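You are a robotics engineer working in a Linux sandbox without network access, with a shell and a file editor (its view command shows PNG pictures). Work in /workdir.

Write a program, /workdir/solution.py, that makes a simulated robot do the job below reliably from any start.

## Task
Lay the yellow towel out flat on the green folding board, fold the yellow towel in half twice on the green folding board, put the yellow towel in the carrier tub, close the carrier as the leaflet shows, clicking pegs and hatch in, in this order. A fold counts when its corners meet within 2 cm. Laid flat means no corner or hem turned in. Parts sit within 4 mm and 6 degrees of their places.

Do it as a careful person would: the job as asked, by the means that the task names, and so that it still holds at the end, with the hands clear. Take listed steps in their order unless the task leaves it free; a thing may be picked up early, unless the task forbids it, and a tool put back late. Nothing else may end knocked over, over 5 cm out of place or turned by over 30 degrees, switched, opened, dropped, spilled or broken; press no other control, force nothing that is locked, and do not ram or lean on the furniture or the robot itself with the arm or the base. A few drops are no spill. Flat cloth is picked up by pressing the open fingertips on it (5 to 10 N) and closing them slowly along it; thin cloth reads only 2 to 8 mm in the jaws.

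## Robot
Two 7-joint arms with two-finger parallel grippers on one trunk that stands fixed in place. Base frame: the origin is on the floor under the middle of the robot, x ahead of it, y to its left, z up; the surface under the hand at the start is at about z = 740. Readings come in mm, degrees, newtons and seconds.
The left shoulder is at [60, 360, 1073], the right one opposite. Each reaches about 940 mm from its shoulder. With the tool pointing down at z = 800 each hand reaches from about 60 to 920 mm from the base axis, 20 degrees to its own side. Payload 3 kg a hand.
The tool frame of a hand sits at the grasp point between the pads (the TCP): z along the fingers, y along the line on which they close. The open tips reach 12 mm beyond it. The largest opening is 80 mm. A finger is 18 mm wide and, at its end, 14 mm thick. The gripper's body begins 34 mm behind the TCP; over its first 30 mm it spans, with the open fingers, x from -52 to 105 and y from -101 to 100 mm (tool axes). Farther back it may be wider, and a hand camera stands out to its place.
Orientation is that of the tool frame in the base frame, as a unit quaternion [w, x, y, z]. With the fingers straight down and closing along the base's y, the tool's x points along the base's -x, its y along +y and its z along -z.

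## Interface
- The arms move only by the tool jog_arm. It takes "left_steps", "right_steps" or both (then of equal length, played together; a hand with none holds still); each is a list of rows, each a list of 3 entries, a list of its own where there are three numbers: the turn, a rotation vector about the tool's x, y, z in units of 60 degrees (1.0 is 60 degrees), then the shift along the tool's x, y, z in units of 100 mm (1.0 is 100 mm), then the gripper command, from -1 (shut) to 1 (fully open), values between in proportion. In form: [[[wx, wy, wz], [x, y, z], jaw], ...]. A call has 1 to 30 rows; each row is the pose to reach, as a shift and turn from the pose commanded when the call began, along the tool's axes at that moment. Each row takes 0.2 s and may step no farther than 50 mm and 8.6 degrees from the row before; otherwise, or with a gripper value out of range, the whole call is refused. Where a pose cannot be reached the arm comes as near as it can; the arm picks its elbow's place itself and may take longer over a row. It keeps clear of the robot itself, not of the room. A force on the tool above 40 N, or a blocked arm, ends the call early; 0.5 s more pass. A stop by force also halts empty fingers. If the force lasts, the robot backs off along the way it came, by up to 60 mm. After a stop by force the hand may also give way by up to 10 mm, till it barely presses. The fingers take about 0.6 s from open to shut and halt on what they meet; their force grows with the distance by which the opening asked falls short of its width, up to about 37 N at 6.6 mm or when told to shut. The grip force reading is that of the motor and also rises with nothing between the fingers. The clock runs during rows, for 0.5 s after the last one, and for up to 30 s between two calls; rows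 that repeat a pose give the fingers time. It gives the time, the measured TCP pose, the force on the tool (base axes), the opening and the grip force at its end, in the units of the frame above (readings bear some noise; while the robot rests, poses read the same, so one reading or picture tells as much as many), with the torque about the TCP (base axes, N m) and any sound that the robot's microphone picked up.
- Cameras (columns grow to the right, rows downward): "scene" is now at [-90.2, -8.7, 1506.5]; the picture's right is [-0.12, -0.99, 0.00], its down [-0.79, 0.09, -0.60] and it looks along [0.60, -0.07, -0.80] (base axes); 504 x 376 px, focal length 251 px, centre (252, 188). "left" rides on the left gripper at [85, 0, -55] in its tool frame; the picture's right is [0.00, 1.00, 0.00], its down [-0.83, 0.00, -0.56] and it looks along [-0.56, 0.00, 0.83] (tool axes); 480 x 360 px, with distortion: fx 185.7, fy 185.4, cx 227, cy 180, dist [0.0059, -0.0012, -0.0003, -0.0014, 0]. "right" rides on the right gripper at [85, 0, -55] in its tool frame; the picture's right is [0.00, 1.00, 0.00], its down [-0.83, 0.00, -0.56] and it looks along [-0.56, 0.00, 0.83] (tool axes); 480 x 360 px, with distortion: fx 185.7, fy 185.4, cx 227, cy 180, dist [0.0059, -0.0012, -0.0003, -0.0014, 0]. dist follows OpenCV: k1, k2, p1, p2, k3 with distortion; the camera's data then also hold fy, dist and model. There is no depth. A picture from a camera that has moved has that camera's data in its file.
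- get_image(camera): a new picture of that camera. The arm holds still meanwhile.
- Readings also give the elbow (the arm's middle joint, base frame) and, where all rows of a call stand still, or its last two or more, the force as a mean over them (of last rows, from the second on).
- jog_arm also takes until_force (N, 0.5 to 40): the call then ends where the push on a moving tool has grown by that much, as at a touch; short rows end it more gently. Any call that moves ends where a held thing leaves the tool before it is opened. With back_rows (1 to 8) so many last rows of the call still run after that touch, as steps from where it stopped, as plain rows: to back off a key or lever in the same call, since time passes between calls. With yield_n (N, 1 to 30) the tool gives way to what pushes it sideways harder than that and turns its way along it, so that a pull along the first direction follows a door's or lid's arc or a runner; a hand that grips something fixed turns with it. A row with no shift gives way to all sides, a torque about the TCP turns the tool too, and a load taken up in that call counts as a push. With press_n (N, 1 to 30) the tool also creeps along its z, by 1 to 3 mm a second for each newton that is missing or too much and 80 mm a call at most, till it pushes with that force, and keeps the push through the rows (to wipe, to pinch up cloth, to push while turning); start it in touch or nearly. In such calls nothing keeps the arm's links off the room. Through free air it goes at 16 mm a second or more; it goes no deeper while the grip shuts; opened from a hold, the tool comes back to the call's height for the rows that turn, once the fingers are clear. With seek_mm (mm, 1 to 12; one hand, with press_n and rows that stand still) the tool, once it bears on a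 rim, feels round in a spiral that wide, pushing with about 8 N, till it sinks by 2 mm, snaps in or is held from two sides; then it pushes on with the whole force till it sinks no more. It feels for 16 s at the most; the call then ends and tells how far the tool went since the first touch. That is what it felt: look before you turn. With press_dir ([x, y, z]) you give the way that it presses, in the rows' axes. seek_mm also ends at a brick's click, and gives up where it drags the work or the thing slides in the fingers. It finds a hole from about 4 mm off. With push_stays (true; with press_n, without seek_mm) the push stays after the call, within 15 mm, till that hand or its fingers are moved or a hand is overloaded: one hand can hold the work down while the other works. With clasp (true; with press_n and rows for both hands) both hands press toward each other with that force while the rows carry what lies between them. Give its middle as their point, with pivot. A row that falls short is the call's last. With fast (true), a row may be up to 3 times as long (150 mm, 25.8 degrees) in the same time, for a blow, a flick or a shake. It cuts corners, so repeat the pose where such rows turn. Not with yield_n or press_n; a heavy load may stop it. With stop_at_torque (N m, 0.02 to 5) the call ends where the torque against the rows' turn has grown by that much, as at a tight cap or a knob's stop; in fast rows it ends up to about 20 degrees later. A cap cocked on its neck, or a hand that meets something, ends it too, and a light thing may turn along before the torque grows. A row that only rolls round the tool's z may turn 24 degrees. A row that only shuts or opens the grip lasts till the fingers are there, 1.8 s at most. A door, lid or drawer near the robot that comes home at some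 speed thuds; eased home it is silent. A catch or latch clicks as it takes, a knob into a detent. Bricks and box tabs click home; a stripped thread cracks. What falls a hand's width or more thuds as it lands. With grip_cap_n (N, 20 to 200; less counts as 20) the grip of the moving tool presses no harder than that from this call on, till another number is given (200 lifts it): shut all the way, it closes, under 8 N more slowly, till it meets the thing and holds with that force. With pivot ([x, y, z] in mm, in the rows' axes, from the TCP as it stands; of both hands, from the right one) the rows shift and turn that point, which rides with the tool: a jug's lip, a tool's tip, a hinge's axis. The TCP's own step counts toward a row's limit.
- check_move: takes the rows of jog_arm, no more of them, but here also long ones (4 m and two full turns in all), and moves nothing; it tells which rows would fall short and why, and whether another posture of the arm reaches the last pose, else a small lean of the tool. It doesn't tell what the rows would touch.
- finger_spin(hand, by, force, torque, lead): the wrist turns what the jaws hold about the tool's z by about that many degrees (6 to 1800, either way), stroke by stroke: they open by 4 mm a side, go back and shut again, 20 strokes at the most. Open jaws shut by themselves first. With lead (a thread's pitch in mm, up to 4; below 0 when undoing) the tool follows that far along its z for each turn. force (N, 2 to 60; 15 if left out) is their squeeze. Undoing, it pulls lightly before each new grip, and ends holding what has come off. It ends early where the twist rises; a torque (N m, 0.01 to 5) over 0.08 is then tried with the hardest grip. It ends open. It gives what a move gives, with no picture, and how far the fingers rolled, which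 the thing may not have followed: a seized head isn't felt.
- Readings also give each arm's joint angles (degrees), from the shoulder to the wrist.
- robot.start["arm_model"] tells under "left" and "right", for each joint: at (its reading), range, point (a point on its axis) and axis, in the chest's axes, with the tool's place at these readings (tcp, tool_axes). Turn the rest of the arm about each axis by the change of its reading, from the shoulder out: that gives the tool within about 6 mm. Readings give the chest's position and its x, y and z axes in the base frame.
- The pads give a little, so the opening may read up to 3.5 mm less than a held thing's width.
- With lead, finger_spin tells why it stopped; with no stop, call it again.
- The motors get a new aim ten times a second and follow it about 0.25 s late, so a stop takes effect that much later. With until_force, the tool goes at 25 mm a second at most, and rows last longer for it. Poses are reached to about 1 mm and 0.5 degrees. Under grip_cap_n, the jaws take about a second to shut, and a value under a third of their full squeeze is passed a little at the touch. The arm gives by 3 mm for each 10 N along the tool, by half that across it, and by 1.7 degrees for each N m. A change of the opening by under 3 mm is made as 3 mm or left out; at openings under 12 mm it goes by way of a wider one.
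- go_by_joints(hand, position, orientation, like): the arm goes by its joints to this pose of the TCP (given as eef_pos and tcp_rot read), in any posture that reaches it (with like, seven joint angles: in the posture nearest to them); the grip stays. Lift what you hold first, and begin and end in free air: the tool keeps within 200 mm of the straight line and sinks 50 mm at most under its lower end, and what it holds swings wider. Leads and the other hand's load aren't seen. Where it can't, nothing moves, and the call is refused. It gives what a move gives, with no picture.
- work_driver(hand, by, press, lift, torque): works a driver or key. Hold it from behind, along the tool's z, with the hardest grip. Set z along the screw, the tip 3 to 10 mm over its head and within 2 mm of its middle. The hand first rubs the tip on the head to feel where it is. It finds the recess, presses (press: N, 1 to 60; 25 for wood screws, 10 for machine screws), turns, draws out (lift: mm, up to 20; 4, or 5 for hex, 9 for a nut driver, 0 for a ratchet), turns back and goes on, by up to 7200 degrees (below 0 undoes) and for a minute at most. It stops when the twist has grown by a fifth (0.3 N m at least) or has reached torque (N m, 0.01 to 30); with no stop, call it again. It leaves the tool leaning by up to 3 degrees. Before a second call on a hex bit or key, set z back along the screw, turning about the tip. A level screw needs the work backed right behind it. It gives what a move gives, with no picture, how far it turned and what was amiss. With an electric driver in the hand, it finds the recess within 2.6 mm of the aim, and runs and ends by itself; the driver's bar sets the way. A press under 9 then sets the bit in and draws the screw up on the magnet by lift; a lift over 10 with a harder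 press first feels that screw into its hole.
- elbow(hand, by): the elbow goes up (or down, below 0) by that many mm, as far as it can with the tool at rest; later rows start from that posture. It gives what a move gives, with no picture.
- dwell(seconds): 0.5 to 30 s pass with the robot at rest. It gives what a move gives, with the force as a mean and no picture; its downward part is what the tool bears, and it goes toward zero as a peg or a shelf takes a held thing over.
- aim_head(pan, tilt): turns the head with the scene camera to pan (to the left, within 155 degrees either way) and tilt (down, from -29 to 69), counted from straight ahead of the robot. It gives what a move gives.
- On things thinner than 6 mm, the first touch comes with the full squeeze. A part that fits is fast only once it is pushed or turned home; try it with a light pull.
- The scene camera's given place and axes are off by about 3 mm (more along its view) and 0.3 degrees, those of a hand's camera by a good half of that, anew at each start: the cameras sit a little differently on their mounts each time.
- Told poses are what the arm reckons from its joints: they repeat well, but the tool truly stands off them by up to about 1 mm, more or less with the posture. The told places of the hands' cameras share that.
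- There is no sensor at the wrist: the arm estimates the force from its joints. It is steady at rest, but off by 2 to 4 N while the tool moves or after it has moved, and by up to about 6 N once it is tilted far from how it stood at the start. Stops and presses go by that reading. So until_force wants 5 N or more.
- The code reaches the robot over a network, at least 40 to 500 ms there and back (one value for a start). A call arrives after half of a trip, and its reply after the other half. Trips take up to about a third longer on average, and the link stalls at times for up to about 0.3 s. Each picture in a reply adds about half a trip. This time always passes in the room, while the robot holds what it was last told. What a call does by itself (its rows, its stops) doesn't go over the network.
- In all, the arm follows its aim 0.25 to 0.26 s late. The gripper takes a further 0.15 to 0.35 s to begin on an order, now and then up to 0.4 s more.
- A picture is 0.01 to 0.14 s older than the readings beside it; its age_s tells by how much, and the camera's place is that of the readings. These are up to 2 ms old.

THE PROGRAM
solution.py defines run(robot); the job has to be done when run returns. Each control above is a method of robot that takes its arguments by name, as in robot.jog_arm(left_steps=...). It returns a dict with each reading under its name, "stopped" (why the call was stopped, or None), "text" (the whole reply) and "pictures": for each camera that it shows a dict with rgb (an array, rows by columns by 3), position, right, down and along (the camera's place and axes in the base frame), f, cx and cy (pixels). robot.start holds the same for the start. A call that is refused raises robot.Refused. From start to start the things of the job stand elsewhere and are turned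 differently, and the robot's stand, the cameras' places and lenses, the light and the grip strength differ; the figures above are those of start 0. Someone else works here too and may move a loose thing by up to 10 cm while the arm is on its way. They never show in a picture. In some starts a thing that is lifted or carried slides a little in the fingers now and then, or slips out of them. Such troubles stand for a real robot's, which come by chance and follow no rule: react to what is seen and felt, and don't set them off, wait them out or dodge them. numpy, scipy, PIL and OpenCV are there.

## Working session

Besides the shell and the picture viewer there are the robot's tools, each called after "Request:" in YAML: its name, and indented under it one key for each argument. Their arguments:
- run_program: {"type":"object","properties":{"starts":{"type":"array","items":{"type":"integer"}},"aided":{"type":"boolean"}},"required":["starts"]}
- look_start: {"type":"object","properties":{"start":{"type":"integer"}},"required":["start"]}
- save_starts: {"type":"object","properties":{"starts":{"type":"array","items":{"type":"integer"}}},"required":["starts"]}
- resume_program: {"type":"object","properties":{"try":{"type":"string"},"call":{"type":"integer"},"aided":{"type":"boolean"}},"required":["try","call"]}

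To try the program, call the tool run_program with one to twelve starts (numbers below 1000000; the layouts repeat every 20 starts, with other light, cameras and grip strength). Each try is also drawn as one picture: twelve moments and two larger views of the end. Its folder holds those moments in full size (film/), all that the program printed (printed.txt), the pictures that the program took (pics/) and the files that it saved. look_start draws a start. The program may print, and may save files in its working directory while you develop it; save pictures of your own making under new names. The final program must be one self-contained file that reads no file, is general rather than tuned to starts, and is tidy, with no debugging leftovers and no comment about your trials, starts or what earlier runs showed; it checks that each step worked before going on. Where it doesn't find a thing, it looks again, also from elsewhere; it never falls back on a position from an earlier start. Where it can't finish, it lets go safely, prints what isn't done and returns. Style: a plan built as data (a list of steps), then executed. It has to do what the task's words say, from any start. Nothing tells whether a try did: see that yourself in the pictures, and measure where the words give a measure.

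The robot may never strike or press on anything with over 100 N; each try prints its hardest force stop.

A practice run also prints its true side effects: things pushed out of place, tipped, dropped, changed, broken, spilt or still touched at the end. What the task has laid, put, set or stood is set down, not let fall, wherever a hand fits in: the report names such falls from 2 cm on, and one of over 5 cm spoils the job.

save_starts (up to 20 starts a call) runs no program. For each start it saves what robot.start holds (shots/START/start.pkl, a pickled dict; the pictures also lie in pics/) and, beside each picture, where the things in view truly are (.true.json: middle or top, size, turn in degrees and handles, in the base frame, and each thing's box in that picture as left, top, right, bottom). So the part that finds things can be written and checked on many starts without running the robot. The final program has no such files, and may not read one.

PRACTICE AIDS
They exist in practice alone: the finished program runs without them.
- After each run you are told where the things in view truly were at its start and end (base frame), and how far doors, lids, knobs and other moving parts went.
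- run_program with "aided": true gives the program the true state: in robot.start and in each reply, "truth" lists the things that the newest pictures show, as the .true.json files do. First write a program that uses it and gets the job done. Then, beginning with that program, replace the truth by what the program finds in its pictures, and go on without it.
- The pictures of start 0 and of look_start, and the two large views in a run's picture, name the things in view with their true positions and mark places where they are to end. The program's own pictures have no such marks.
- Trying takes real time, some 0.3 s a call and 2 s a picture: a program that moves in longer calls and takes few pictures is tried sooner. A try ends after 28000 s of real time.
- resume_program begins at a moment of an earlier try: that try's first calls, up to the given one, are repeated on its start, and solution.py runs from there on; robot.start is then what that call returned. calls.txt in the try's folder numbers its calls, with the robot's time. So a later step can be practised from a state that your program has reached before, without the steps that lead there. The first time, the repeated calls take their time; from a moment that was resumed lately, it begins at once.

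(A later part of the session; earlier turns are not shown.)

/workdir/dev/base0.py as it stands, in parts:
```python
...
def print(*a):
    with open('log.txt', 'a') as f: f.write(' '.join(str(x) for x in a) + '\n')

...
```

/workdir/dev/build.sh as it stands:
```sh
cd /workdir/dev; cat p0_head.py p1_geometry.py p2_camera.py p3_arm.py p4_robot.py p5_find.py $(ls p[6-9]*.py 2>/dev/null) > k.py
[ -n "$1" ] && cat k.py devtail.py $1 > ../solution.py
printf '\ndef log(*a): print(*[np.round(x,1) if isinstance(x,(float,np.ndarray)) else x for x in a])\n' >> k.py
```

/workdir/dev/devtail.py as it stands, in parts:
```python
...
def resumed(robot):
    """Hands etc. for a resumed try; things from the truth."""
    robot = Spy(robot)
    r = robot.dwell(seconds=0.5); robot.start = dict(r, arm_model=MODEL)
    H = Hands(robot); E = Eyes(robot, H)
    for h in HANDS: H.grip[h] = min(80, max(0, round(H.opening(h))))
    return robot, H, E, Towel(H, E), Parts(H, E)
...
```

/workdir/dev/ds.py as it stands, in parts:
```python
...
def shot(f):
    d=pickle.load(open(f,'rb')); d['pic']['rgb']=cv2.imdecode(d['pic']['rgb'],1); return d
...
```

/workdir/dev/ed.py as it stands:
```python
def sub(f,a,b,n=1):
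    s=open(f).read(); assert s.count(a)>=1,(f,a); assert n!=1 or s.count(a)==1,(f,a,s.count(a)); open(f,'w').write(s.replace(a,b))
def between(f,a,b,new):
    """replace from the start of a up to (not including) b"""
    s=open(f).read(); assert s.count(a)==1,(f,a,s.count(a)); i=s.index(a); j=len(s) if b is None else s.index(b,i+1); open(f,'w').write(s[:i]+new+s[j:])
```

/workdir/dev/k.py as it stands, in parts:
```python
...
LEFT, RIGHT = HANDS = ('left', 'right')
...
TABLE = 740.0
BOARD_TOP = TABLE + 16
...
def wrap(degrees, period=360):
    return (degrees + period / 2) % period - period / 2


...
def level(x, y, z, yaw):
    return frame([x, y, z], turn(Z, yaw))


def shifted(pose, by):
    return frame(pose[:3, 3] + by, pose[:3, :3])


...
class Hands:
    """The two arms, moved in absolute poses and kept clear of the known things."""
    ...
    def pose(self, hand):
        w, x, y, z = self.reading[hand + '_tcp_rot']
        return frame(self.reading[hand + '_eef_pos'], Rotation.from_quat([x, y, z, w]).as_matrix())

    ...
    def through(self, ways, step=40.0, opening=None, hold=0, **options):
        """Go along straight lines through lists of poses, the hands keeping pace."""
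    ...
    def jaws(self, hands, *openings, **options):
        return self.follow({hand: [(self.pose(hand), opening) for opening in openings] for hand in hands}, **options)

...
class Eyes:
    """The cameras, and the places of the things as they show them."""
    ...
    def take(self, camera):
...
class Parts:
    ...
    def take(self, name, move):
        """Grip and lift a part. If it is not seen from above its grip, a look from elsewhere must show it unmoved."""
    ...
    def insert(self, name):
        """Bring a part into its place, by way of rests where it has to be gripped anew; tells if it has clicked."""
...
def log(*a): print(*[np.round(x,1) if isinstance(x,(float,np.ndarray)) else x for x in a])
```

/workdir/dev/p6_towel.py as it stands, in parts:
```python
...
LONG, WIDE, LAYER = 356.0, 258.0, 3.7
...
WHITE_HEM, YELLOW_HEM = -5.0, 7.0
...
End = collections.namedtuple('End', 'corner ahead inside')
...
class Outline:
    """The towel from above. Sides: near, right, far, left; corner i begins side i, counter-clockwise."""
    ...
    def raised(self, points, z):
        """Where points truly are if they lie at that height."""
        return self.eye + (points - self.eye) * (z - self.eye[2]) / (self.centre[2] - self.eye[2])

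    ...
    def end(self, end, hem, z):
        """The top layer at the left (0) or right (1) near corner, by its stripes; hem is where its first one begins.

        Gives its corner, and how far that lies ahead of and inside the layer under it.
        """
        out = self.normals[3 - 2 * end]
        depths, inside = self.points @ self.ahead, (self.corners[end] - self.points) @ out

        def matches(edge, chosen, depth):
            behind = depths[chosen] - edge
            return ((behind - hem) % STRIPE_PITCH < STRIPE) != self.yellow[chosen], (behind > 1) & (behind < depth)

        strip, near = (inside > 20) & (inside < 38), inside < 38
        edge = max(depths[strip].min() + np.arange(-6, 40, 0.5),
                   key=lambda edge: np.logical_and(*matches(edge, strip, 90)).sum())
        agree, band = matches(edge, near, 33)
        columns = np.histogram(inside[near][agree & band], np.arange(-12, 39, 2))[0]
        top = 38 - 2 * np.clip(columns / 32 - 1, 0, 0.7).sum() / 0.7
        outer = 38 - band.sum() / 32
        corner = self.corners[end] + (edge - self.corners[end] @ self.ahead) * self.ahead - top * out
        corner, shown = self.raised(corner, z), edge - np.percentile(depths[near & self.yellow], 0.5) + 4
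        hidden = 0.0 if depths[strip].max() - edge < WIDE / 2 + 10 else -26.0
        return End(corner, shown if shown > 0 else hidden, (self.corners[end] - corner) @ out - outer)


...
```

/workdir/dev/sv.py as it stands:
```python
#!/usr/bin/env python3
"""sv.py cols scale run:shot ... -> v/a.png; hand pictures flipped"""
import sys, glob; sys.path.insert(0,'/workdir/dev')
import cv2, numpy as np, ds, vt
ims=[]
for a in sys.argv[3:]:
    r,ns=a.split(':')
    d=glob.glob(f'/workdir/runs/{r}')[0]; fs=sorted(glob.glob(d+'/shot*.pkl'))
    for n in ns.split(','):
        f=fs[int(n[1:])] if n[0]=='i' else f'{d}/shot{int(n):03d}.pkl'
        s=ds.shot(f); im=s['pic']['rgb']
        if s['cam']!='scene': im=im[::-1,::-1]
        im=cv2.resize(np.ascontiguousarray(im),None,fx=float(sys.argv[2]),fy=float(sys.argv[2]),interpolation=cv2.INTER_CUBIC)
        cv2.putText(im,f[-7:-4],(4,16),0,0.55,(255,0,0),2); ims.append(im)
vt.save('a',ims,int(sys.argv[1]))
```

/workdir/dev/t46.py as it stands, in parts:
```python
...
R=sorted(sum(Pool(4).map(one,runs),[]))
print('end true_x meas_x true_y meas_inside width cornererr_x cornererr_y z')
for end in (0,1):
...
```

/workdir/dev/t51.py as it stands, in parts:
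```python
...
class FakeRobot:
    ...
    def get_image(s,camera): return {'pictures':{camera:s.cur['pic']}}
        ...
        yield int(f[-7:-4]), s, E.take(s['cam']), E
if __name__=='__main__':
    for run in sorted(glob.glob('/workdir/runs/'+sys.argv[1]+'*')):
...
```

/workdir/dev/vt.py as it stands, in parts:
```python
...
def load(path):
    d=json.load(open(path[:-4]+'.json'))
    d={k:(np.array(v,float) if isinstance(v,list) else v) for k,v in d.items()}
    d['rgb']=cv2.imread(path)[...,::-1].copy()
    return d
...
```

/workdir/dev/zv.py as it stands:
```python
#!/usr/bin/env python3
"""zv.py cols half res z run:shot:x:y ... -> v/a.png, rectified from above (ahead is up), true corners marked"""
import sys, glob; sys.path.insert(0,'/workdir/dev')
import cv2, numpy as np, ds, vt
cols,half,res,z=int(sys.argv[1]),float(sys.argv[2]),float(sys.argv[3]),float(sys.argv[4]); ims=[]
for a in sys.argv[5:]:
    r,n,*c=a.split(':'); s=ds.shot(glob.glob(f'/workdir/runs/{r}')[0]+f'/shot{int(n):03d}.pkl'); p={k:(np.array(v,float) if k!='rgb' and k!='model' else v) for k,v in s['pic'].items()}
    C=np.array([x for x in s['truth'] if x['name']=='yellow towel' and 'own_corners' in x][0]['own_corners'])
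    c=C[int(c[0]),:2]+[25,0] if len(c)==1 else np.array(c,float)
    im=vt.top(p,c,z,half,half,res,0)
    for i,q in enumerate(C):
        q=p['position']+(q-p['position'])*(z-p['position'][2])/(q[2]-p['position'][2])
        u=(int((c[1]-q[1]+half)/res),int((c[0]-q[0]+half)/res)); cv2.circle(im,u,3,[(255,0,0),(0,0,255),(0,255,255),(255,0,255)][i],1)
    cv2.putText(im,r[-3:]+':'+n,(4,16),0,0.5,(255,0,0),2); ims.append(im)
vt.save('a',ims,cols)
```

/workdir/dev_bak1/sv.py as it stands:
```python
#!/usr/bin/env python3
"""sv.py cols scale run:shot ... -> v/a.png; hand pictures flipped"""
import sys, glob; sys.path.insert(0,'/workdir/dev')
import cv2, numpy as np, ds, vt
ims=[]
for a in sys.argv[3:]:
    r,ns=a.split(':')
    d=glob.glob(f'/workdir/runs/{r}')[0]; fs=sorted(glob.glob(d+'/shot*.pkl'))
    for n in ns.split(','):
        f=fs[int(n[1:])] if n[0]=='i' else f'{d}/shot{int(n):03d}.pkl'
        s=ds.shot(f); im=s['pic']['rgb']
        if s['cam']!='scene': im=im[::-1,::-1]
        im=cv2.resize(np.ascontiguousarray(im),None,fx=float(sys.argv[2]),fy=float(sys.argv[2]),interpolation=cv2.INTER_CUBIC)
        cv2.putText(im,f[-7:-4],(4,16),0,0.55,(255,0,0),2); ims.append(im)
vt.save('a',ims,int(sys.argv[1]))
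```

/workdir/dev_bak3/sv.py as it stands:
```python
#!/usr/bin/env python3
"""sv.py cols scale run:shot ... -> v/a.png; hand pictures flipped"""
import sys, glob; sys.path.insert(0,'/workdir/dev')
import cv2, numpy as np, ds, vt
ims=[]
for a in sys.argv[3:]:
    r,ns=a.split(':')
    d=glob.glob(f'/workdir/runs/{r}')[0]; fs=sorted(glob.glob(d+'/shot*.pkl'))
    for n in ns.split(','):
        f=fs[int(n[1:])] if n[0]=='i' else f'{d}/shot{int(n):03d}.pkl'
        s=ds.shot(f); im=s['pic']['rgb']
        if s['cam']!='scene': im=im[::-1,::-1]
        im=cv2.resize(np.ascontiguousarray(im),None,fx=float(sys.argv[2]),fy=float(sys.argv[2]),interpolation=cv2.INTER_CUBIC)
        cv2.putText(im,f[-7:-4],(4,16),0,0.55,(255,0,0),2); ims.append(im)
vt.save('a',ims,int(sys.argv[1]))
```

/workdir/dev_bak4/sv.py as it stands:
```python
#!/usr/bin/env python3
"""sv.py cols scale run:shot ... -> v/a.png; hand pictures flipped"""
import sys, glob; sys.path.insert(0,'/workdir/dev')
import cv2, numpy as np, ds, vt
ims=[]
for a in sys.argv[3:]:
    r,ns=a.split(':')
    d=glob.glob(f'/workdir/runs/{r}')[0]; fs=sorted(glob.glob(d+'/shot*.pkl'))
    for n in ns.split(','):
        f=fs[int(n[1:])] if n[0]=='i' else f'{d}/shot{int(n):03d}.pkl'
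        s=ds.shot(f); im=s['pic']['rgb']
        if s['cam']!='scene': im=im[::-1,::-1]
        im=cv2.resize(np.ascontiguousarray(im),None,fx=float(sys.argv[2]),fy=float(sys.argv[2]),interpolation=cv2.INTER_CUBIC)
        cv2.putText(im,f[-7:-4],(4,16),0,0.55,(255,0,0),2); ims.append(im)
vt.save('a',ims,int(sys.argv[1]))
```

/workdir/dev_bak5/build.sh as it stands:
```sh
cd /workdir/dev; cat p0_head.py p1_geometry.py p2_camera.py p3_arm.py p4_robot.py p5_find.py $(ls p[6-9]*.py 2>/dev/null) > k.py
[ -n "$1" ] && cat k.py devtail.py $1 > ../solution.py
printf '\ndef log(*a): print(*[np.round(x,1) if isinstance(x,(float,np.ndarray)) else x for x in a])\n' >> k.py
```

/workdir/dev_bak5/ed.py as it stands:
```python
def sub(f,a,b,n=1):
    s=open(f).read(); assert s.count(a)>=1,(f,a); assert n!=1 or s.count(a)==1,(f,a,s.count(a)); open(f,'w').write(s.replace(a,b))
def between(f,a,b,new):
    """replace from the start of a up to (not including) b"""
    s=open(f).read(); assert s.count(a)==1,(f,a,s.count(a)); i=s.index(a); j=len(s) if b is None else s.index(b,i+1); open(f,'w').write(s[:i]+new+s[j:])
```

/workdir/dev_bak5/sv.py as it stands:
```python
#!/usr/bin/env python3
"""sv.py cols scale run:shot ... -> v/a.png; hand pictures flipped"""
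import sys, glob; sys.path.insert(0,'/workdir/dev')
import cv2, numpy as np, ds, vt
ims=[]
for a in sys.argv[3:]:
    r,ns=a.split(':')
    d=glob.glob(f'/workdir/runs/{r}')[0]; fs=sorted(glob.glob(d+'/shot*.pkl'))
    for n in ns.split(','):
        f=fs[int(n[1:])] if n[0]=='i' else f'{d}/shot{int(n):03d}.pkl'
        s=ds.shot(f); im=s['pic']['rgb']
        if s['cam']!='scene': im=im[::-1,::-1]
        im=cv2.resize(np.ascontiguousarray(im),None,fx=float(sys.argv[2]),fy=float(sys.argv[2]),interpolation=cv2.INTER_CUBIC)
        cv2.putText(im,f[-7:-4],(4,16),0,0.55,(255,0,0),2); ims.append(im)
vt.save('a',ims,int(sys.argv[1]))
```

```bash
cd /workdir/dev; sh build.sh; cat > t73.py <<'E'
# dataset of folded-towel pictures: (run, shot, layers, picture dict, board frame, true corners)
import sys, glob, re, pickle; sys.path.insert(0,'/workdir/dev')
from t51 import *
out=[]
for run in sorted(glob.glob('/workdir/runs/0[34]*_start*')):
    if int(run[14:17])<38: continue
    try: L=open(run+'/log.txt').read().split('\n')
    except: continue
    want={}; last=None
    for l in L:
        m=re.match(r'#(\d+) picture',l)
        if m: last=int(m.group(1))
        if l.startswith('LAYERS'): want[last]=2
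        if l.startswith('TOP'): want[last]=4
        if l.startswith('INTUB'): want[last]=5
    if not want: continue
    R=FakeRobot(); H=Hands(R); E=Eyes(R,H)
    for n,layers in want.items():
        s=ds.shot(f'{run}/shot{n:03d}.pkl')
        T=s['truth'] or []
        tw=[x for x in T if x['name']=='yellow towel' and 'own_corners' in x]
        b=[x for x in T if ('board' if layers<5 else 'carrier tub') in x['name'] and 'centre' in x]
        if not tw or not b: continue
        out.append(dict(run=run[14:],n=n,layers=layers,C=np.array(tw[0]['own_corners']),base=b[0]))
pickle.dump(out,open('/tmp/folds.pkl','wb')); print(len(out),collections.Counter(o['layers'] for o in out)); print(out[0]['base'],out[-1]['base'])
E
python3 t73.py; grep -n "def level" -A4 p1_geometry.py; sed -n 1,76p p0_head.py
```

```text
358 Counter({2: 164, 4: 103, 5: 91})
{'name': 'green folding board', 'centre': [422.0, -27.0, 748.0], 'size': [410.0, 300.0, 16.0], 'yaw': -90.0, 'tilt': 0, 'foot_top_z': [740.0, 756.0]} {'name': 'carrier tub', 'centre': [548.0, 428.0, 771.0], 'size': [196.0, 318.0, 62.0], 'yaw': -90.0, 'tilt': 0, 'foot_top_z': [740.0, 802.0]}
44:def level(x, y, z, yaw):
45-    return frame([x, y, z], turn(Z, yaw))
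46-
47-
48-def shifted(pose, by):
"""Fold the towel twice, lay it in the tub and close the carrier as the leaflet shows.

Lengths are in mm, angles in degrees, forces in newtons; poses are 4 x 4 frames.
"""
import collections
import itertools

import cv2
import numpy as np
from scipy.optimize import least_squares, minimize
from scipy.spatial.transform import Rotation

X, Y, Z = np.eye(3)
LEFT, RIGHT = HANDS = ('left', 'right')
SIDE = {LEFT: 1, RIGHT: -1}
OTHER = {LEFT: RIGHT, RIGHT: LEFT}

# The robot.
TIP = 12.0
OPEN = 80.0
CAMERA_AT = np.array([85.0, 0.0, -55.0])
CAMERA_LEAN = 34.2
PAD_MIDDLE = (0.4, 5.0, 1.9)
ELBOW_RANGE = (32.0, 166.0)
JOINT_ROOM = 22.0
OTHER_SHOULDER_ROOM = 275.0
NEAR_SINGULAR = 0.04
POSTURES = ((0, 15, 0, 120, 0, 50, -45), (45, 25, -55, 120, 25, 50, -45), (-45, 25, 55, 120, -25, 50, -45),
            (-45, 10, 55, 155, 140, -10, -130), (25, 10, -45, 158, -125, -10, 90), (-25, 75, 60, 55, -65, 75, -90),
            (-60, 8, 50, 160, -140, 0, -60), (60, 8, -50, 160, 140, 0, -100), (-94, -14, 85, 159, -142, -25, -50),
            (-85, 19, 99, 160, 134, -27, 50), (-102, 68, 88, 154, -85, 68, -132))
NO_LOAD = np.empty((0, 4))
CRUISE = 900.0

# The large things: each frame lies in the middle of the underside, with x along the table's depth once in place.
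LARGE = ('board', 'tub', 'cover')
BLOCKS = ('peg-block', 'bottle-block')
TABLE = 740.0
BOARD_TOP = TABLE + 16
PLATE = 73.0
SEAT = 53.0
COVER_LEVELS = (TABLE, BOARD_TOP, TABLE + SEAT)
SHEET = (420.0, 300.0)
SHEET_LEAN = 28.0

# The small parts are turned bodies, as (z, radius); each frame lies in the middle of what the jaws take.
PROFILES = {
    'peg': ((-26.5, 2.5), (-24.5, 4), (-8.5, 4), (-8.5, 10), (8.5, 10)),
    'hatch': ((-19.5, 23), (-12.7, 23), (-12.7, 28), (-9.7, 28), (-9.7, 10), (8, 10)),
    'bottle': ((-60, 3), (-43, 3), (-43, 13), (-32, 13), (-32, 17), (32, 17)),
}
RADII = {'peg': 10.0, 'hatch': 10.0, 'bottle': 17.0}

# Boxes that hold each thing, by two corners.
SHAPES = {
    'board': [((-150, -205, 0), (150, 205, 16))],
    'tub': [((-128, -98, 0), (128, 98, 62)), ((-159, -16, 38), (159, 16, 53))],
    'cover': [((-128, -98, 0), (128, 98, PLATE)), ((-132, -102, 0), (132, 102, 13)),
              ((-159, -16, 0), (159, 16, 8.5)), ((-7, -35, PLATE), (7, 35, 110))],
    'leaflet': [((0, -210, -45), (300, 210, 1)), ((140, -210, -90), (300, 210, 0))],
    'peg-block': [((-50, -28, 0), (50, 28, 22))],
    'bottle-block': [((-70, -32, 0), (70, 32, 22)), ((-52, -18, 0), (52, 18, 34))],
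    'peg': [((-10, -10, -8.5), (10, 10, 8.5)), ((-4, -4, -26.5), (4, 4, 0))],
    'hatch': [((-26, -26, -19.5), (26, 26, -8)), ((-10, -10, -8), (10, 10, 8))],
    'bottle': [((-17, -17, -43), (17, 17, 32)), ((-4, -4, -60), (4, 4, 0))],
}

# Colours as log(red / green), log(blue / green) under white light.
COLOURS = {'red': (1.0, -0.7), 'blue': (-0.62, 0.33), 'lime': (-0.66, -0.72), 'green': (-0.39, -0.13),
           'wood': (0.2, -0.42), 'yellow': (0.28, -1.2), 'pale': (-0.115, 0.07)}


class Trouble(Exception):
    """A try at a step did not work."""
```

```bash
cd /workdir/dev; cat > t74.py <<'E'
import sys, glob, re, pickle, os; sys.path.insert(0,'/workdir/dev')
from t51 import *
def outlines(layers):
    f=f'/tmp/outl{layers}.pkl'
    if os.path.exists(f): return pickle.load(open(f,'rb'))
    out=[]
    for o in pickle.load(open('/tmp/folds.pkl','rb')):
        if o['layers']!=layers: continue
        R=FakeRobot(); H=Hands(R); E=Eyes(R,H)
        s=ds.shot(f"/workdir/runs/{o['run']}/shot{o['n']:03d}.pkl"); R.cur=s; H.reading=s['reading']; pic=E.take(s['cam'])
        b=o['base']; base=level(*b['centre'][:2],TABLE,wrap(b['yaw']+90,180))
        try: sh=Outline(pic,'board' if layers<5 else 'tub',base,(BOARD_TOP if layers<5 else TABLE+4)+LAYER*min(layers,4))
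        except Trouble as e: print(o['run'],e); continue
        sh.points=sh.points.astype(np.float32); out.append((o,sh.__dict__))
    pickle.dump(out,open(f,'wb')); return out
def shapes(layers):
    for o,d in outlines(layers):
        sh=Outline.__new__(Outline); sh.__dict__.update(d); yield o,sh
if __name__=='__main__':
    for o,sh in shapes(2):
        e=sh.end(1,WHITE_HEM,BOARD_TOP+9.5); out=sh.normals[1]
        c=sh.raised(e.corner,sh.centre[2]) if 0 else sh.eye+(e.corner-sh.eye)*(sh.centre[2]-sh.eye[2])/(e.corner[2]-sh.eye[2])
        d=(sh.points-c)@sh.ahead; u=(sh.points-c)@out
        prof=np.histogram(d[u>-30],np.arange(0,62,2))[0]/2-30
        j=np.array([prof[i+1:i+3].mean()-prof[i-2:i].mean() for i in range(3,27)])
        TB=o['C'][3]-o['C'][0]
        if j.max()>2.4 or abs(TB@sh.ahead)>9: print(o['run'].replace('_start',':'),o['n'],'true',round(TB@sh.ahead),round(TB@sh.left),'old',round(e.ahead),round(e.inside),'jump',round(j.max(),1),2*(j.argmax()+3)+1)
E
time python3 t74.py
```

```text
038:40 119 true -3 10 old 0 9 jump 3.2 7
038:42 104 true -8 8 old 0 6 jump 3.0 9
038:42 122 true -9 12 old 0 8 jump 7.0 11
038:45 89 true -1 8 old 0 9 jump 3.0 7
038:47 107 true -2 10 old 0 9 jump 4.2 7
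038:49 136 true -3 10 old 0 9 jump 5.0 7
038:52 105 true -3 9 old 0 9 jump 3.0 7
038:53 93 true -8 9 old 0 8 jump 4.0 9
038:55 104 true -2 10 old 0 8 jump 6.2 7
038:56 98 true -1 11 old 0 11 jump 6.8 7
038:57 99 true -2 11 old 0 10 jump 5.8 7
038:58 99 true -7 11 old 0 10 jump 5.0 11
039:40 120 true -1 12 old 0 11 jump 3.2 7
039:41 109 true -4 10 old 0 11 jump 4.8 7
039:41 127 true -1 11 old 0 11 jump 5.5 7
039:42 95 true -10 11 old 0 6 jump 5.5 13
039:42 113 true -9 12 old 0 8 jump 8.5 11
039:42 130 true -10 15 old 0 9 jump 10.0 11
039:44 88 true 1 9 old 0 9 jump 4.0 7
039:45 101 true 2 6 old 0 8 jump 3.2 7
039:46 93 true -3 9 old 0 7 jump 2.8 7
039:47 105 true 0 11 old 0 10 jump 4.5 7
039:47 123 true 2 11 old 0 13 jump 4.2 7
039:48 100 true -2 10 old 0 11 jump 2.8 7
039:48 120 true 1 11 old 0 13 jump 3.8 7
039:49 103 true -2 8 old 0 9 jump 4.0 7
039:50 120 true -2 11 old 0 10 jump 3.2 7
039:51 112 true -2 9 old 0 10 jump 3.2 7
040:60 112 true -3 8 old 0 10 jump 6.2 7
040:60 130 true -1 10 old 0 12 jump 7.2 7
040:71 99 true -2 10 old 0 10 jump 6.8 7
040:73 107 true -1 10 old 0 10 jump 5.2 7
040:74 118 true -4 9 old 0 8 jump 3.5 7
040:74 136 true -3 12 old 0 11 jump 4.8 7
040:77 90 true -6 10 old 0 9 jump 5.0 7
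040:77 108 true -4 11 old 0 10 jump 6.5 7
041:60 100 true -2 9 old 0 9 jump 4.2 7
041:61 92 true -6 12 old 0 10 jump 6.0 11
041:61 110 true -4 14 old 0 12 jump 9.2 7
041:62 123 true -2 8 old 0 10 jump 3.5 7
041:63 97 true -3 8 old 0 8 jump 4.0 7
041:64 95 true -2 9 old 0 8 jump 3.8 7
041:65 101 true -6 8 old 0 7 jump 3.0 7
041:65 119 true -4 12 old 0 11 jump 7.0 7
041:66 101 true -4 8 old 0 7 jump 3.0 7
041:66 119 true -2 13 old 0 12 jump 2.8 7
041:67 124 true -3 9 old 0 9 jump 4.2 7
041:68 93 true -10 10 old 0 10 jump 6.2 11
041:68 111 true -8 12 old 0 12 jump 8.0 9
041:69 91 true -4 8 old 0 7 jump 3.8 7
041:70 87 true -3 8 old 0 7 jump 2.8 7
041:71 102 true -14 11 old 0 6 jump 6.0 15
041:71 120 true -12 13 old 0 9 jump 9.0 13
042:72 110 true -5 11 old 0 10 jump 5.5 7
042:72 128 true -3 13 old 0 12 jump 4.0 7
042:73 108 true -5 12 old 0 11 jump 7.0 7
042:74 118 true -5 9 old 0 9 jump 3.8 7
042:74 136 true -2 12 old 0 12 jump 2.8 7
042:75 90 true -6 9 old 0 9 jump 4.0 7
042:75 108 true -3 12 old 0 12 jump 7.5 7
042:76 115 true -2 13 old 0 11 jump 2.8 7
042:77 100 true -4 10 old 0 10 jump 6.2 7
042:77 118 true -1 11 old 0 12 jump 3.0 7
042:78 90 true -10 10 old 0 9 jump 6.0 9
042:78 108 true -7 13 old 0 12 jump 8.8 9
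042:79 93 true -2 10 old 0 9 jump 4.5 7
042:80 95 true -3 9 old 0 9 jump 2.8 7
042:81 92 true -4 12 old 0 10 jump 6.0 7
042:81 110 true -2 12 old 0 11 jump 3.0 7
042:83 101 true -7 10 old 0 9 jump 4.8 11
042:83 119 true -5 11 old 0 11 jump 6.8 7
042:86 121 true -2 13 old 0 11 jump 4.8 7
045:101 81 true -9 10 old 0 7 jump 5.5 11
045:101 99 true -7 13 old 0 11 jump 9.0 9
045:103 103 true -4 9 old 0 7 jump 3.0 7
045:103 121 true -3 12 old 0 11 jump 6.2 7
045:105 124 true -4 10 old 0 8 jump 4.2 7
045:106 101 true -2 9 old 0 10 jump 4.5 7
045:110 121 true -1 11 old 0 10 jump 6.0 7
045:82 117 true -6 8 old 0 4 jump 3.2 7
045:82 135 true -5 14 old 0 10 jump 8.5 7
045:88 93 true -10 10 old 0 9 jump 5.5 13
045:88 111 true -8 13 old 0 12 jump 9.5 9
045:94 104 true -2 8 old 0 8 jump 2.5 7
045:97 88 true -2 9 old 0 8 jump 2.8 7
045:98 88 true -7 9 old 0 9 jump 4.8 7
045:98 106 true -5 13 old 0 12 jump 8.0 7
049:108 92 true -6 8 old 0 9 jump 3.8 9
049:109 91 true -24 13 old 0 7 jump 9.8 25
049:109 109 true -23 14 old 0 7 jump 10.5 25
049:109 126 true -22 12 old 0 7 jump 11.2 25
049:109 143 true -24 17 old 0 8 jump 15.0 27
049:109 160 true -24 19 old 0 8 jump 18.0 27
049:109 177 true -24 22 old 0 9 jump 21.2 27
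049:113 102 true -7 10 old 0 9 jump 5.0 11
049:113 120 true -3 13 old 0 12 jump 4.2 7
049:115 91 true -3 9 old 0 8 jump 4.5 7
049:116 96 true -2 6 old 0 7 jump 3.0 7
049:117 107 true -6 11 old 0 11 jump 6.0 9
049:117 125 true -3 12 old 0 12 jump 4.0 7
049:118 99 true -3 8 old 0 8 jump 2.5 7
049:119 97 true -1 10 old 0 9 jump 8.0 7
049:122 97 true -8 10 old 0 10 jump 4.8 9
049:122 115 true -3 12 old 0 12 jump 3.0 7
049:127 108 true -10 9 old 0 9 jump 4.0 9
049:127 126 true -5 13 old 0 12 jump 5.2 7
real	0m46.065s
user	0m55.990s
sys	0m7.754s
```

```bash
cd /workdir/dev; python3 - <<'E'
from ed import *
sub('p6_towel.py','''        hidden = 0.0 if depths[strip].max() - edge < WIDE / 2 + 10 else -26.0
        return End(corner, shown if shown > 0 else hidden, (self.corners[end] - corner) @ out - outer)
''','''        widths = np.histogram(depths[near] - edge, np.arange(0, 62, 2))[0] / 2
        notches = np.convolve(widths, [0.5, 0.5, 0, -0.5, -0.5], 'valid')
        if shown <= 0 and notches.max() > 4 and notches.argmax() > 1:
            return End(corner, -2.0 * notches.argmax() - 4, notches.max() + 3)
        hidden = 0.0 if depths[strip].max() - edge < WIDE / 2 + 10 else -26.0
        return End(corner, shown if shown > 0 else hidden, (self.corners[end] - corner) @ out - outer)
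''')
E
sh build.sh; cat > t75.py <<'E'
from t74 import *
err=[]
for o,sh in shapes(2):
    e=sh.end(1,WHITE_HEM,BOARD_TOP+9.5); TB=o['C'][3]-o['C'][0]; l=sh.end(0,WHITE_HEM,BOARD_TOP+18); TL=o['C'][2]-o['C'][1]
    if e.ahead or TB@sh.ahead<-8: print(o['run'].replace('_start',':'),'true',round(TB@sh.ahead),round(TB@sh.left),'est',round(e.ahead),round(e.inside),end=' | ')
    if l.ahead<0: print('LEFT',o['run'],TL,l)
print()
for o,sh in shapes(4):
    e=sh.end(0,YELLOW_HEM,BOARD_TOP+22); C=o['C']; R=np.array([sh.ahead,sh.left]); rel=((C-C[0])@R.T).round().astype(int)
    P=(sh.raised(sh.points,BOARD_TOP+14)-e.corner)@R.T; near=(P[:,0]<34)&(P[:,1]>-25)
    g=max(np.linalg.norm(a-b) for a in rel for b in rel)
    if int(o['run'][:3])>41: print(o['run'].replace('_start',':'),'BL',rel[1],'TL',rel[2],'TR',rel[3],'g',round(g),'cornererr',((e.corner-C[0])@R.T).round().astype(int),'est',round(e.ahead),round(e.inside),'out',round(np.percentile(P[near,1],99)),'tip',((sh.raised(sh.corners[0],BOARD_TOP+14)-e.corner)@R.T).round().astype(int))
E
python3 t75.py
```

```text
038:42 true -8 8 est 0 6 | 038:42 true -9 12 est -10 10 | 038:58 true -7 11 est -10 8 | 039:42 true -10 11 est 0 6 | 039:42 true -9 12 est -10 12 | 039:42 true -10 15 est -10 13 | LEFT 039_start44 [-4.  6.  6.] End(corner=array([449.16042802, 136.18746146, 774.        ]), ahead=np.float64(-10.0), inside=np.float64(12.0))
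LEFT 039_start44 [0. 7. 6.] End(corner=array([454.54307525, 137.43647542, 774.        ]), ahead=np.float64(-10.0), inside=np.float64(14.75))
041:68 true -10 10 est -10 9 | 041:68 true -8 12 est -8 12 | 041:71 true -14 11 est -14 10 | 041:71 true -12 13 est -12 13 | 042:78 true -10 10 est -8 9 | 042:78 true -7 13 est -8 12 | 045:101 true -9 10 est -10 8 | 045:101 true -7 13 est -8 12 | 045:88 true -10 10 est -12 8 | 045:88 true -8 13 est -8 12 | 049:109 true -24 13 est -24 13 | 049:109 true -23 14 est -24 13 | 049:109 true -22 12 est -24 13 | 049:109 true -24 17 est -26 18 | 049:109 true -24 19 est -26 21 | 049:109 true -24 22 est -26 24 | 049:113 true -7 10 est -10 8 | 049:122 true -8 10 est -8 8 | 049:127 true -10 9 est 0 9 | 
038_start45 the towel is not to be seen on the board
039_start45 the towel is not to be seen on the board
039_start45 the towel is not to be seen on the board
045_start105 the towel is not to be seen on the board
042:72 BL [4 3] TL [-1 10] TR [-1  5] g 10 cornererr [4 0] est 7 10 out 10 tip [-4  6]
042:73 BL [-1 13] TL [ 3 19] TR [0 7] g 19 cornererr [3 3] est 6 14 out 16 tip [ 0 10]
042:74 BL [6 4] TL [-5  5] TR [0 9] g 11 cornererr [3 0] est 7 8 out 8 tip [-5  7]
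042:75 BL [0 7] TL [-10   7] TR [-1  9] g 12 cornererr [4 1] est 7 9 out 9 tip [-11   6]
042:76 BL [-4  9] TL [-10   8] TR [ 1 10] g 13 cornererr [2 1] est 6 11 out 11 tip [-11   8]
042:77 BL [4 6] TL [-6  7] TR [1 8] g 10 cornererr [3 0] est 8 10 out 10 tip [-9  5]
042:78 BL [-4  2] TL [-9  3] TR [-1 12] g 12 cornererr [4 1] est 8 12 out 12 tip [-8 10]
042:79 BL [1 8] TL [-8  5] TR [ 3 13] g 14 cornererr [2 2] est 7 11 out 11 tip [-9  6]
042:80 BL [-1  8] TL [-6  8] TR [ 3 10] g 10 cornererr [3 0] est 7 9 out 10 tip [-8  6]
042:81 BL [ 5 11] TL [-5 16] TR [0 6] g 17 cornererr [2 2] est 5 17 out 17 tip [-6 14]
042:83 BL [1 3] TL [-7  3] TR [ 0 13] g 13 cornererr [3 2] est 6 11 out 11 tip [-5 10]
042:86 BL [3 6] TL [-5 10] TR [0 7] g 11 cornererr [4 0] est 7 12 out 12 tip [-3  9]
045:101 BL [-6 15] TL [-9 21] TR [-4  7] g 23 cornererr [2 2] est 5 21 out 21 tip [-8 19]
045:103 BL [2 3] TL [-7  2] TR [ 1 12] g 13 cornererr [4 0] est 6 11 out 11 tip [-5  7]
045:104 BL [5 6] TL [-7  5] TR [ 4 10] g 12 cornererr [ 3 -1] est 7 10 out 10 tip [-10   5]
045:106 BL [2 3] TL [-6  4] TR [2 9] g 9 cornererr [3 0] est 7 9 out 9 tip [-7  3]
045:110 BL [3 8] TL [-5  7] TR [ 2 13] g 13 cornererr [ 6 -1] est 7 13 out 13 tip [-6  9]
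045:82 BL [-2  6] TL [-10   9] TR [-2  7] g 13 cornererr [ 5 -2] est 6 11 out 11 tip [-10   7]
045:82 BL [8 5] TL [-4  9] TR [4 6] g 13 cornererr [ 6 -2] est 7 9 out 11 tip [-6  6]
045:88 BL [-2  3] TL [-11   4] TR [-8  7] g 12 cornererr [3 1] est 7 6 out 7 tip [-11   6]
045:88 BL [ 8 10] TL [-4  9] TR [-1 11] g 13 cornererr [2 0] est 6 12 out 12 tip [-5 13]
045:92 BL [4 3] TL [-4  3] TR [ 3 12] g 12 cornererr [4 1] est 9 12 out 12 tip [-5 10]
045:94 BL [8 7] TL [-1  6] TR [ 6 15] g 16 cornererr [4 2] est 8 12 out 12 tip [-3  8]
045:97 BL [4 4] TL [-5  4] TR [ 2 13] g 13 cornererr [ 4 -2] est 5 11 out 10 tip [-2  8]
045:98 BL [1 3] TL [-9  3] TR [ 1 12] g 13 cornererr [3 2] est 6 12 out 12 tip [-8  8]
049:100 BL [ 1 10] TL [ 0 10] TR [4 8] g 10 cornererr [2 3] est 6 8 out 9 tip [-3  4]
049:108 BL [1 3] TL [-4  5] TR [-1  8] g 8 cornererr [4 0] est 6 7 out 7 tip [-7  6]
049:111 BL [-1  4] TL [-6  4] TR [11 22] g 25 cornererr [4 9] est 7 9 out 12 tip [4 9]
049:113 BL [2 2] TL [-6  3] TR [-1  8] g 8 cornererr [3 3] est 7 5 out 5 tip [-8  2]
049:113 BL [7 7] TL [-1  8] TR [ 4 13] g 14 cornererr [3 0] est 9 13 out 13 tip [-4 11]
049:115 BL [-5 14] TL [-5 15] TR [ 5 10] g 16 cornererr [3 4] est 6 15 out 15 tip [-6 11]
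049:116 BL [-5  8] TL [-4 10] TR [ 4 10] g 11 cornererr [3 2] est 6 9 out 9 tip [-5  6]
049:117 BL [0 1] TL [-4  3] TR [-1 10] g 10 cornererr [ 4 -1] est 7 9 out 9 tip [-4  5]
049:118 BL [4 5] TL [2 7] TR [ 5 10] g 11 cornererr [2 3] est 6 8 out 8 tip [-4  5]
049:119 BL [2 5] TL [-6  6] TR [ 7 11] g 14 cornererr [1 0] est 7 8 out 8 tip [-8  3]
049:122 BL [-2  9] TL [-6 10] TR [0 9] g 12 cornererr [ 2 -1] est 6 12 out 13 tip [-7  9]
049:127 BL [-5  3] TL [-11   3] TR [ 0 12] g 14 cornererr [2 0] est 5 12 out 12 tip [-7  8]
```

```bash
cd /workdir; for s in 111 119; do sed -n '/== fold the towel in half again/,/== put the towel/p' runs/049_start$s/log.txt | grep -v "^PLAN\|^via\|^gain" | head -16 | cut -c1-170; done; cat dev/d11.py | head -30
```

```text
== fold the towel in half again 153
AIM [458.,202.4] 0.0 [457.2,189.4]
#154 t352 jog r [562.8,-408.7,949.5] F [1,-1,-2] op 60.0 g 0 J [0,21,-6,106,-1,87,-5]  
#155 t356 go_ r [494.6,-138.1,907.7] F [1,0,-2] op 60.0 g 0 J [4,5,22,142,6,31,-156]  
#156 t358 jog r [494.6,-138.,822.] F [-1,0,0] op 60.0 g 0 J [9,18,16,141,1,19,-153]  
#157 t359 jog r [495.1,-138.5,776.7] F [0,2,-2] op 60.0 g 0 J [10,25,14,140,-2,12,-152]  
#158 t361 jog r [495.5,-138.7,772.9] F [0,-1,7] op 60.0 g 0 J [11,26,13,140,-2,12,-151]  {'press_n': 7}
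#159 t366 jog r [495.9,-119.3,772.9] F [1,-3,7] op 8.2 g 24 J [0,29,25,140,2,8,-158]  {'press_n': 7}
#160 t368 jog r [495.5,-119.6,788.] F [-1,1,0] op 7.2 g 21 J [20,24,8,136,-9,20,-142]  
#161 t374 jog r [506.1,137.6,792.8] F [1,2,1] op 7.0 g 21 J [38,44,12,98,-13,40,-121]  
#162 t376 jog r [505.8,136.9,791.1] F [1,0,0] op 45.1 g 0 J [38,44,12,98,-13,39,-121]  
#163 t378 jog r [505.7,137.2,861.5] F [0,1,-2] op 45.1 g 0 J [37,36,12,100,-10,45,-122]  
== bring the corners of the second fold together 163
#164 t379 jog r [506.,136.9,895.6] F [1,1,0] op 45.1 g 0 J [37,33,13,99,-10,49,-123]  
#165 t382 go_ r [679.4,-542.8,988.2] F [-1,0,-1] op 45.1 g 0 J [-20,22,4,102,-4,57,-62]  
#166 t385 go_ r [160.4,-960.3,1080.] F [1,0,1] op 45.1 g 0 J [-74,10,-8,104,1,66,-2]  
== fold the towel in half again 136
AIM [467.7,141.6] 0.0 [467.2,128.6]
#137 t299 jog r [572.5,-438.7,949.3] F [0,-2,0] op 59.8 g 0 J [-5,24,-3,103,-3,88,-6]  
#138 t304 go_ r [511.4,-196.3,907.7] F [0,-2,-1] op 59.8 g 0 J [-3,4,22,142,8,32,-166]  
#139 t305 jog r [510.8,-196.3,823.1] F [0,0,0] op 59.8 g 0 J [1,17,17,142,2,19,-162]  
#140 t307 jog r [511.1,-196.2,775.8] F [-1,0,0] op 59.8 g 0 J [3,25,14,140,-1,14,-161]  
#141 t309 jog r [511.4,-195.3,772.4] F [-2,-1,6] op 59.8 g 0 J [4,26,14,140,-2,14,-160]  {'press_n': 7}
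#142 t314 jog r [513.2,-177.9,772.4] F [1,-3,6] op 8.4 g 23 J [-8,28,26,141,4,9,-167]  {'press_n': 7}
#143 t315 jog r [512.2,-177.4,787.1] F [-1,0,0] op 7.1 g 19 J [13,23,7,138,-9,19,-150]  
#144 t321 jog r [518.,77.6,793.5] F [0,0,2] op 7.1 g 19 J [32,39,12,107,-14,35,-125]  
#145 t323 jog r [517.8,77.,792.1] F [-1,0,0] op 45.0 g 0 J [32,39,12,107,-14,35,-125]  
#146 t325 jog r [517.1,77.,863.] F [0,0,-2] op 45.0 g 0 J [31,31,13,109,-11,42,-127]  
== bring the corners of the second fold together 146
#147 t326 jog r [517.4,76.7,896.8] F [-1,1,-2] op 45.0 g 0 J [30,27,14,109,-10,45,-128]  
#148 t328 go_ r [652.8,-564.9,985.2] F [0,1,0] op 45.0 g 0 J [-23,19,4,106,-4,56,-65]  
#149 t331 go_ r [159.1,-960.2,1080.1] F [2,-1,0] op 45.0 g 0 J [-75,10,-6,104,1,66,-1]  
def run(robot):
    global VARIANT, ALL_LAYERS
    ALL_LAYERS = 99
    robot, H, E, T, P = resumed(robot)
    H.things['tub'] = level(448, 428, TABLE, 0); H.things['board'] = level(438, 98, TABLE, 0); H.things['cover'] = level(407, -290, TABLE, 0)
    H.grip[LEFT] = 0; H.grip[RIGHT] = 80
    T.release(); H.lift_off()
    E.take_stock()
    for share, wide in ((0.27, 76), (0.4, 62), (0.15, 62), (0.4, 76), (0.27, 50), (0.27, 62)):
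        VARIANT = (share, wide, 68, 24, 0.25); T.regrasped = False
        try:
            T.stow()
        except Trouble as e:
            log('RESULT', share * 100, wide, str(e), H.opening(LEFT), H.opening(RIGHT)); T.snap(LEFT, 'shut'); T.release(); H.lift_off()
```

```bash
cd /workdir/dev; python3 - <<'E'
from ed import *
sub('p6_towel.py',"if shown <= 0 and notches.max() > 4 and notches.argmax() > 1:","if end and shown <= 0 and notches.max() > 4 and notches.argmax() > 1:")
E
cat > d12.py <<'E'
def run(robot):
    robot, H, E, T, P = resumed(robot)
    H.grip[RIGHT] = 0
    def pic():
        robot.get_image(camera='right')
        t = [x for x in robot.truth or [] if x['name'] == 'yellow towel' and 'own_corners' in x]
        if t: log('C', np.array(t[0]['own_corners']).round().astype(int), H.pose(RIGHT)[:3, 3])
    pic(); robot.get_image(camera='scene')
    H.jaws([RIGHT], 20, 20); pic()
    H.jaws([RIGHT], 35, 45, 45, 45); pic(); robot.get_image(camera='scene')
    H.through({RIGHT: [shifted(H.pose(RIGHT), 30 * Z)]}, step=15); pic()
    H.through({RIGHT: [shifted(H.pose(RIGHT), 70 * Z)]}, step=15); pic()
E
sh build.sh d12.py; grep -n "" ../runs/049_start111/calls.txt | sed -n 158,165p
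```

```text
158:158 361.2 s jog_arm
159:159 366.5 s jog_arm
160:160 368.0 s jog_arm
161:161 373.6 s jog_arm
162:162 375.9 s jog_arm
163:163 377.8 s jog_arm
164:164 379.0 s jog_arm
165:165 382.2 s go_by_joints
```

Request:
resume_program:
  try: "049_start111"
  call: 161
  aided: true

```text
start 111: the program ran to its end; ended at 383 s after 12 calls; force stops 0; side effects: none; picture: runs/050_start111/film.png
truly, at the start (base frame, mm): yellow towel middle [488.0, -14.0, 764.0], its own corners [[620.0, -151.0, 759.0], [613.0, 154.0, 759.0], [448.0, 19.0, 764.0], [362.0, -145.0, 759.0]], 78% lying open; green folding board top [488.0, -2.0, 756.0], turned 90.0 degrees; carrier tub top [498.0, 328.0, 744.0], turned -90.0 degrees; carrier cover middle [498.0, -337.0, 795.0], turned -90.0 degrees; drinking bottle middle [781.0, -301.0, 757.0], turned 166.0 degrees; cover peg middle [702.0, 113.0, 750.0], turned 134.0 degrees; cover peg middle [690.0, 29.0, 750.0], turned -80.0 degrees; feeding hatch middle [685.0, -250.0, 776.0], turned 90.0 degrees; carrier tub middle [498.0, 328.0, 771.0], turned -90.0 degrees; bottle block middle [685.0, -217.0, 757.0], turned -90.0 degrees; peg block middle [685.0, 213.0, 751.0], turned -90.0 degrees; green folding board middle [488.0, -2.0, 748.0], turned -90.0 degrees; leaflet middle [847.0, 24.0, 873.0], turned -90.0 degrees
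truly, at the end (base frame, mm): yellow towel middle [506.0, 109.0, 768.0], its own corners [[453.0, 191.0, 778.0], [452.0, 195.0, 759.0], [447.0, 196.0, 765.0], [466.0, 212.0, 771.0]], 27% lying open; green folding board top [488.0, -2.0, 756.0], turned 90.0 degrees; carrier tub top [498.0, 328.0, 744.0], turned -90.0 degrees; carrier cover middle [523.0, -408.0, 795.0], turned -90.0 degrees; drinking bottle middle [781.0, -301.0, 757.0], turned 166.0 degrees; cover peg middle [702.0, 113.0, 750.0], turned 134.0 degrees; cover peg middle [690.0, 29.0, 750.0], turned -80.0 degrees; feeding hatch middle [685.0, -250.0, 776.0], turned 90.0 degrees; green folding board middle [488.0, -2.0, 748.0], turned -90.0 degrees; carrier tub middle [498.0, 328.0, 771.0], turned -90.0 degrees; peg block middle [685.0, 213.0, 751.0], turned -90.0 degrees; leaflet middle [847.0, 24.0, 873.0], turned -90.0 degrees; bottle block middle [685.0, -217.0, 757.0], turned -90.0 degrees
```

```bash
cd /workdir; grep "^C" runs/050_start111/log.txt; ls runs/050_start111/*.pkl | sed 's/.*shot//' | tr '\n' ' '; python3 dev/sv.py 3 1 050_start111:i0,i2,i3,i5,i6,i1
```

```text
C [[461,109,789],[452,195,759],[447,196,766],[463,165,819]] [505.6,137.,792.7]
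C [[455,109,790],[452,195,759],[447,196,765],[459,172,818]] [505.7,137.2,791.6]
C [[451,159,817],[452,195,759],[447,196,766],[461,191,806]] [505.8,137.1,791.7]
C [[453,191,778],[452,195,759],[447,196,765],[466,212,771]] [505.6,137.1,821.9]
C [[453,191,778],[452,195,759],[447,196,765],[466,212,771]] [506.4,137.,891.7]
002.pkl 003.pkl 005.pkl 007.pkl 008.pkl 010.pkl 012.pkl 
```

View /workdir/v/a.png

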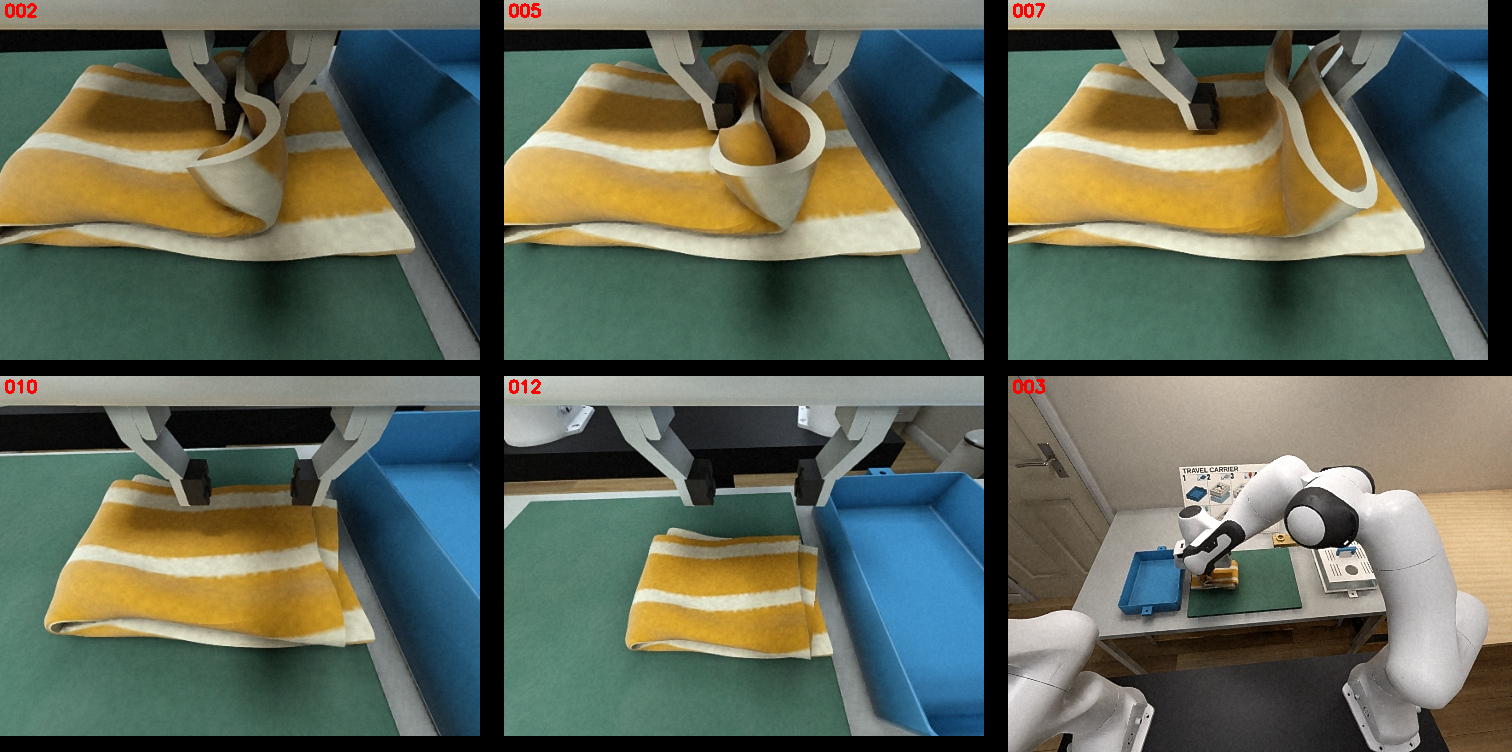

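```bash
cd /workdir; A=$(python3 - <<'E'
import pickle,numpy as np
o=[x for x in pickle.load(open('/tmp/folds.pkl','rb')) if x['layers']==4 and x['run'][:3]=='049']
print(' '.join(f"{x['run']}:{x['n']}:{x['C'][1][0]+62:.0f}:{x['C'][1][1]-60:.0f}" for x in o[:12]))
E
); python3 dev/zv.py 4 100 0.6 770 $A
```

```text
(no output)
```

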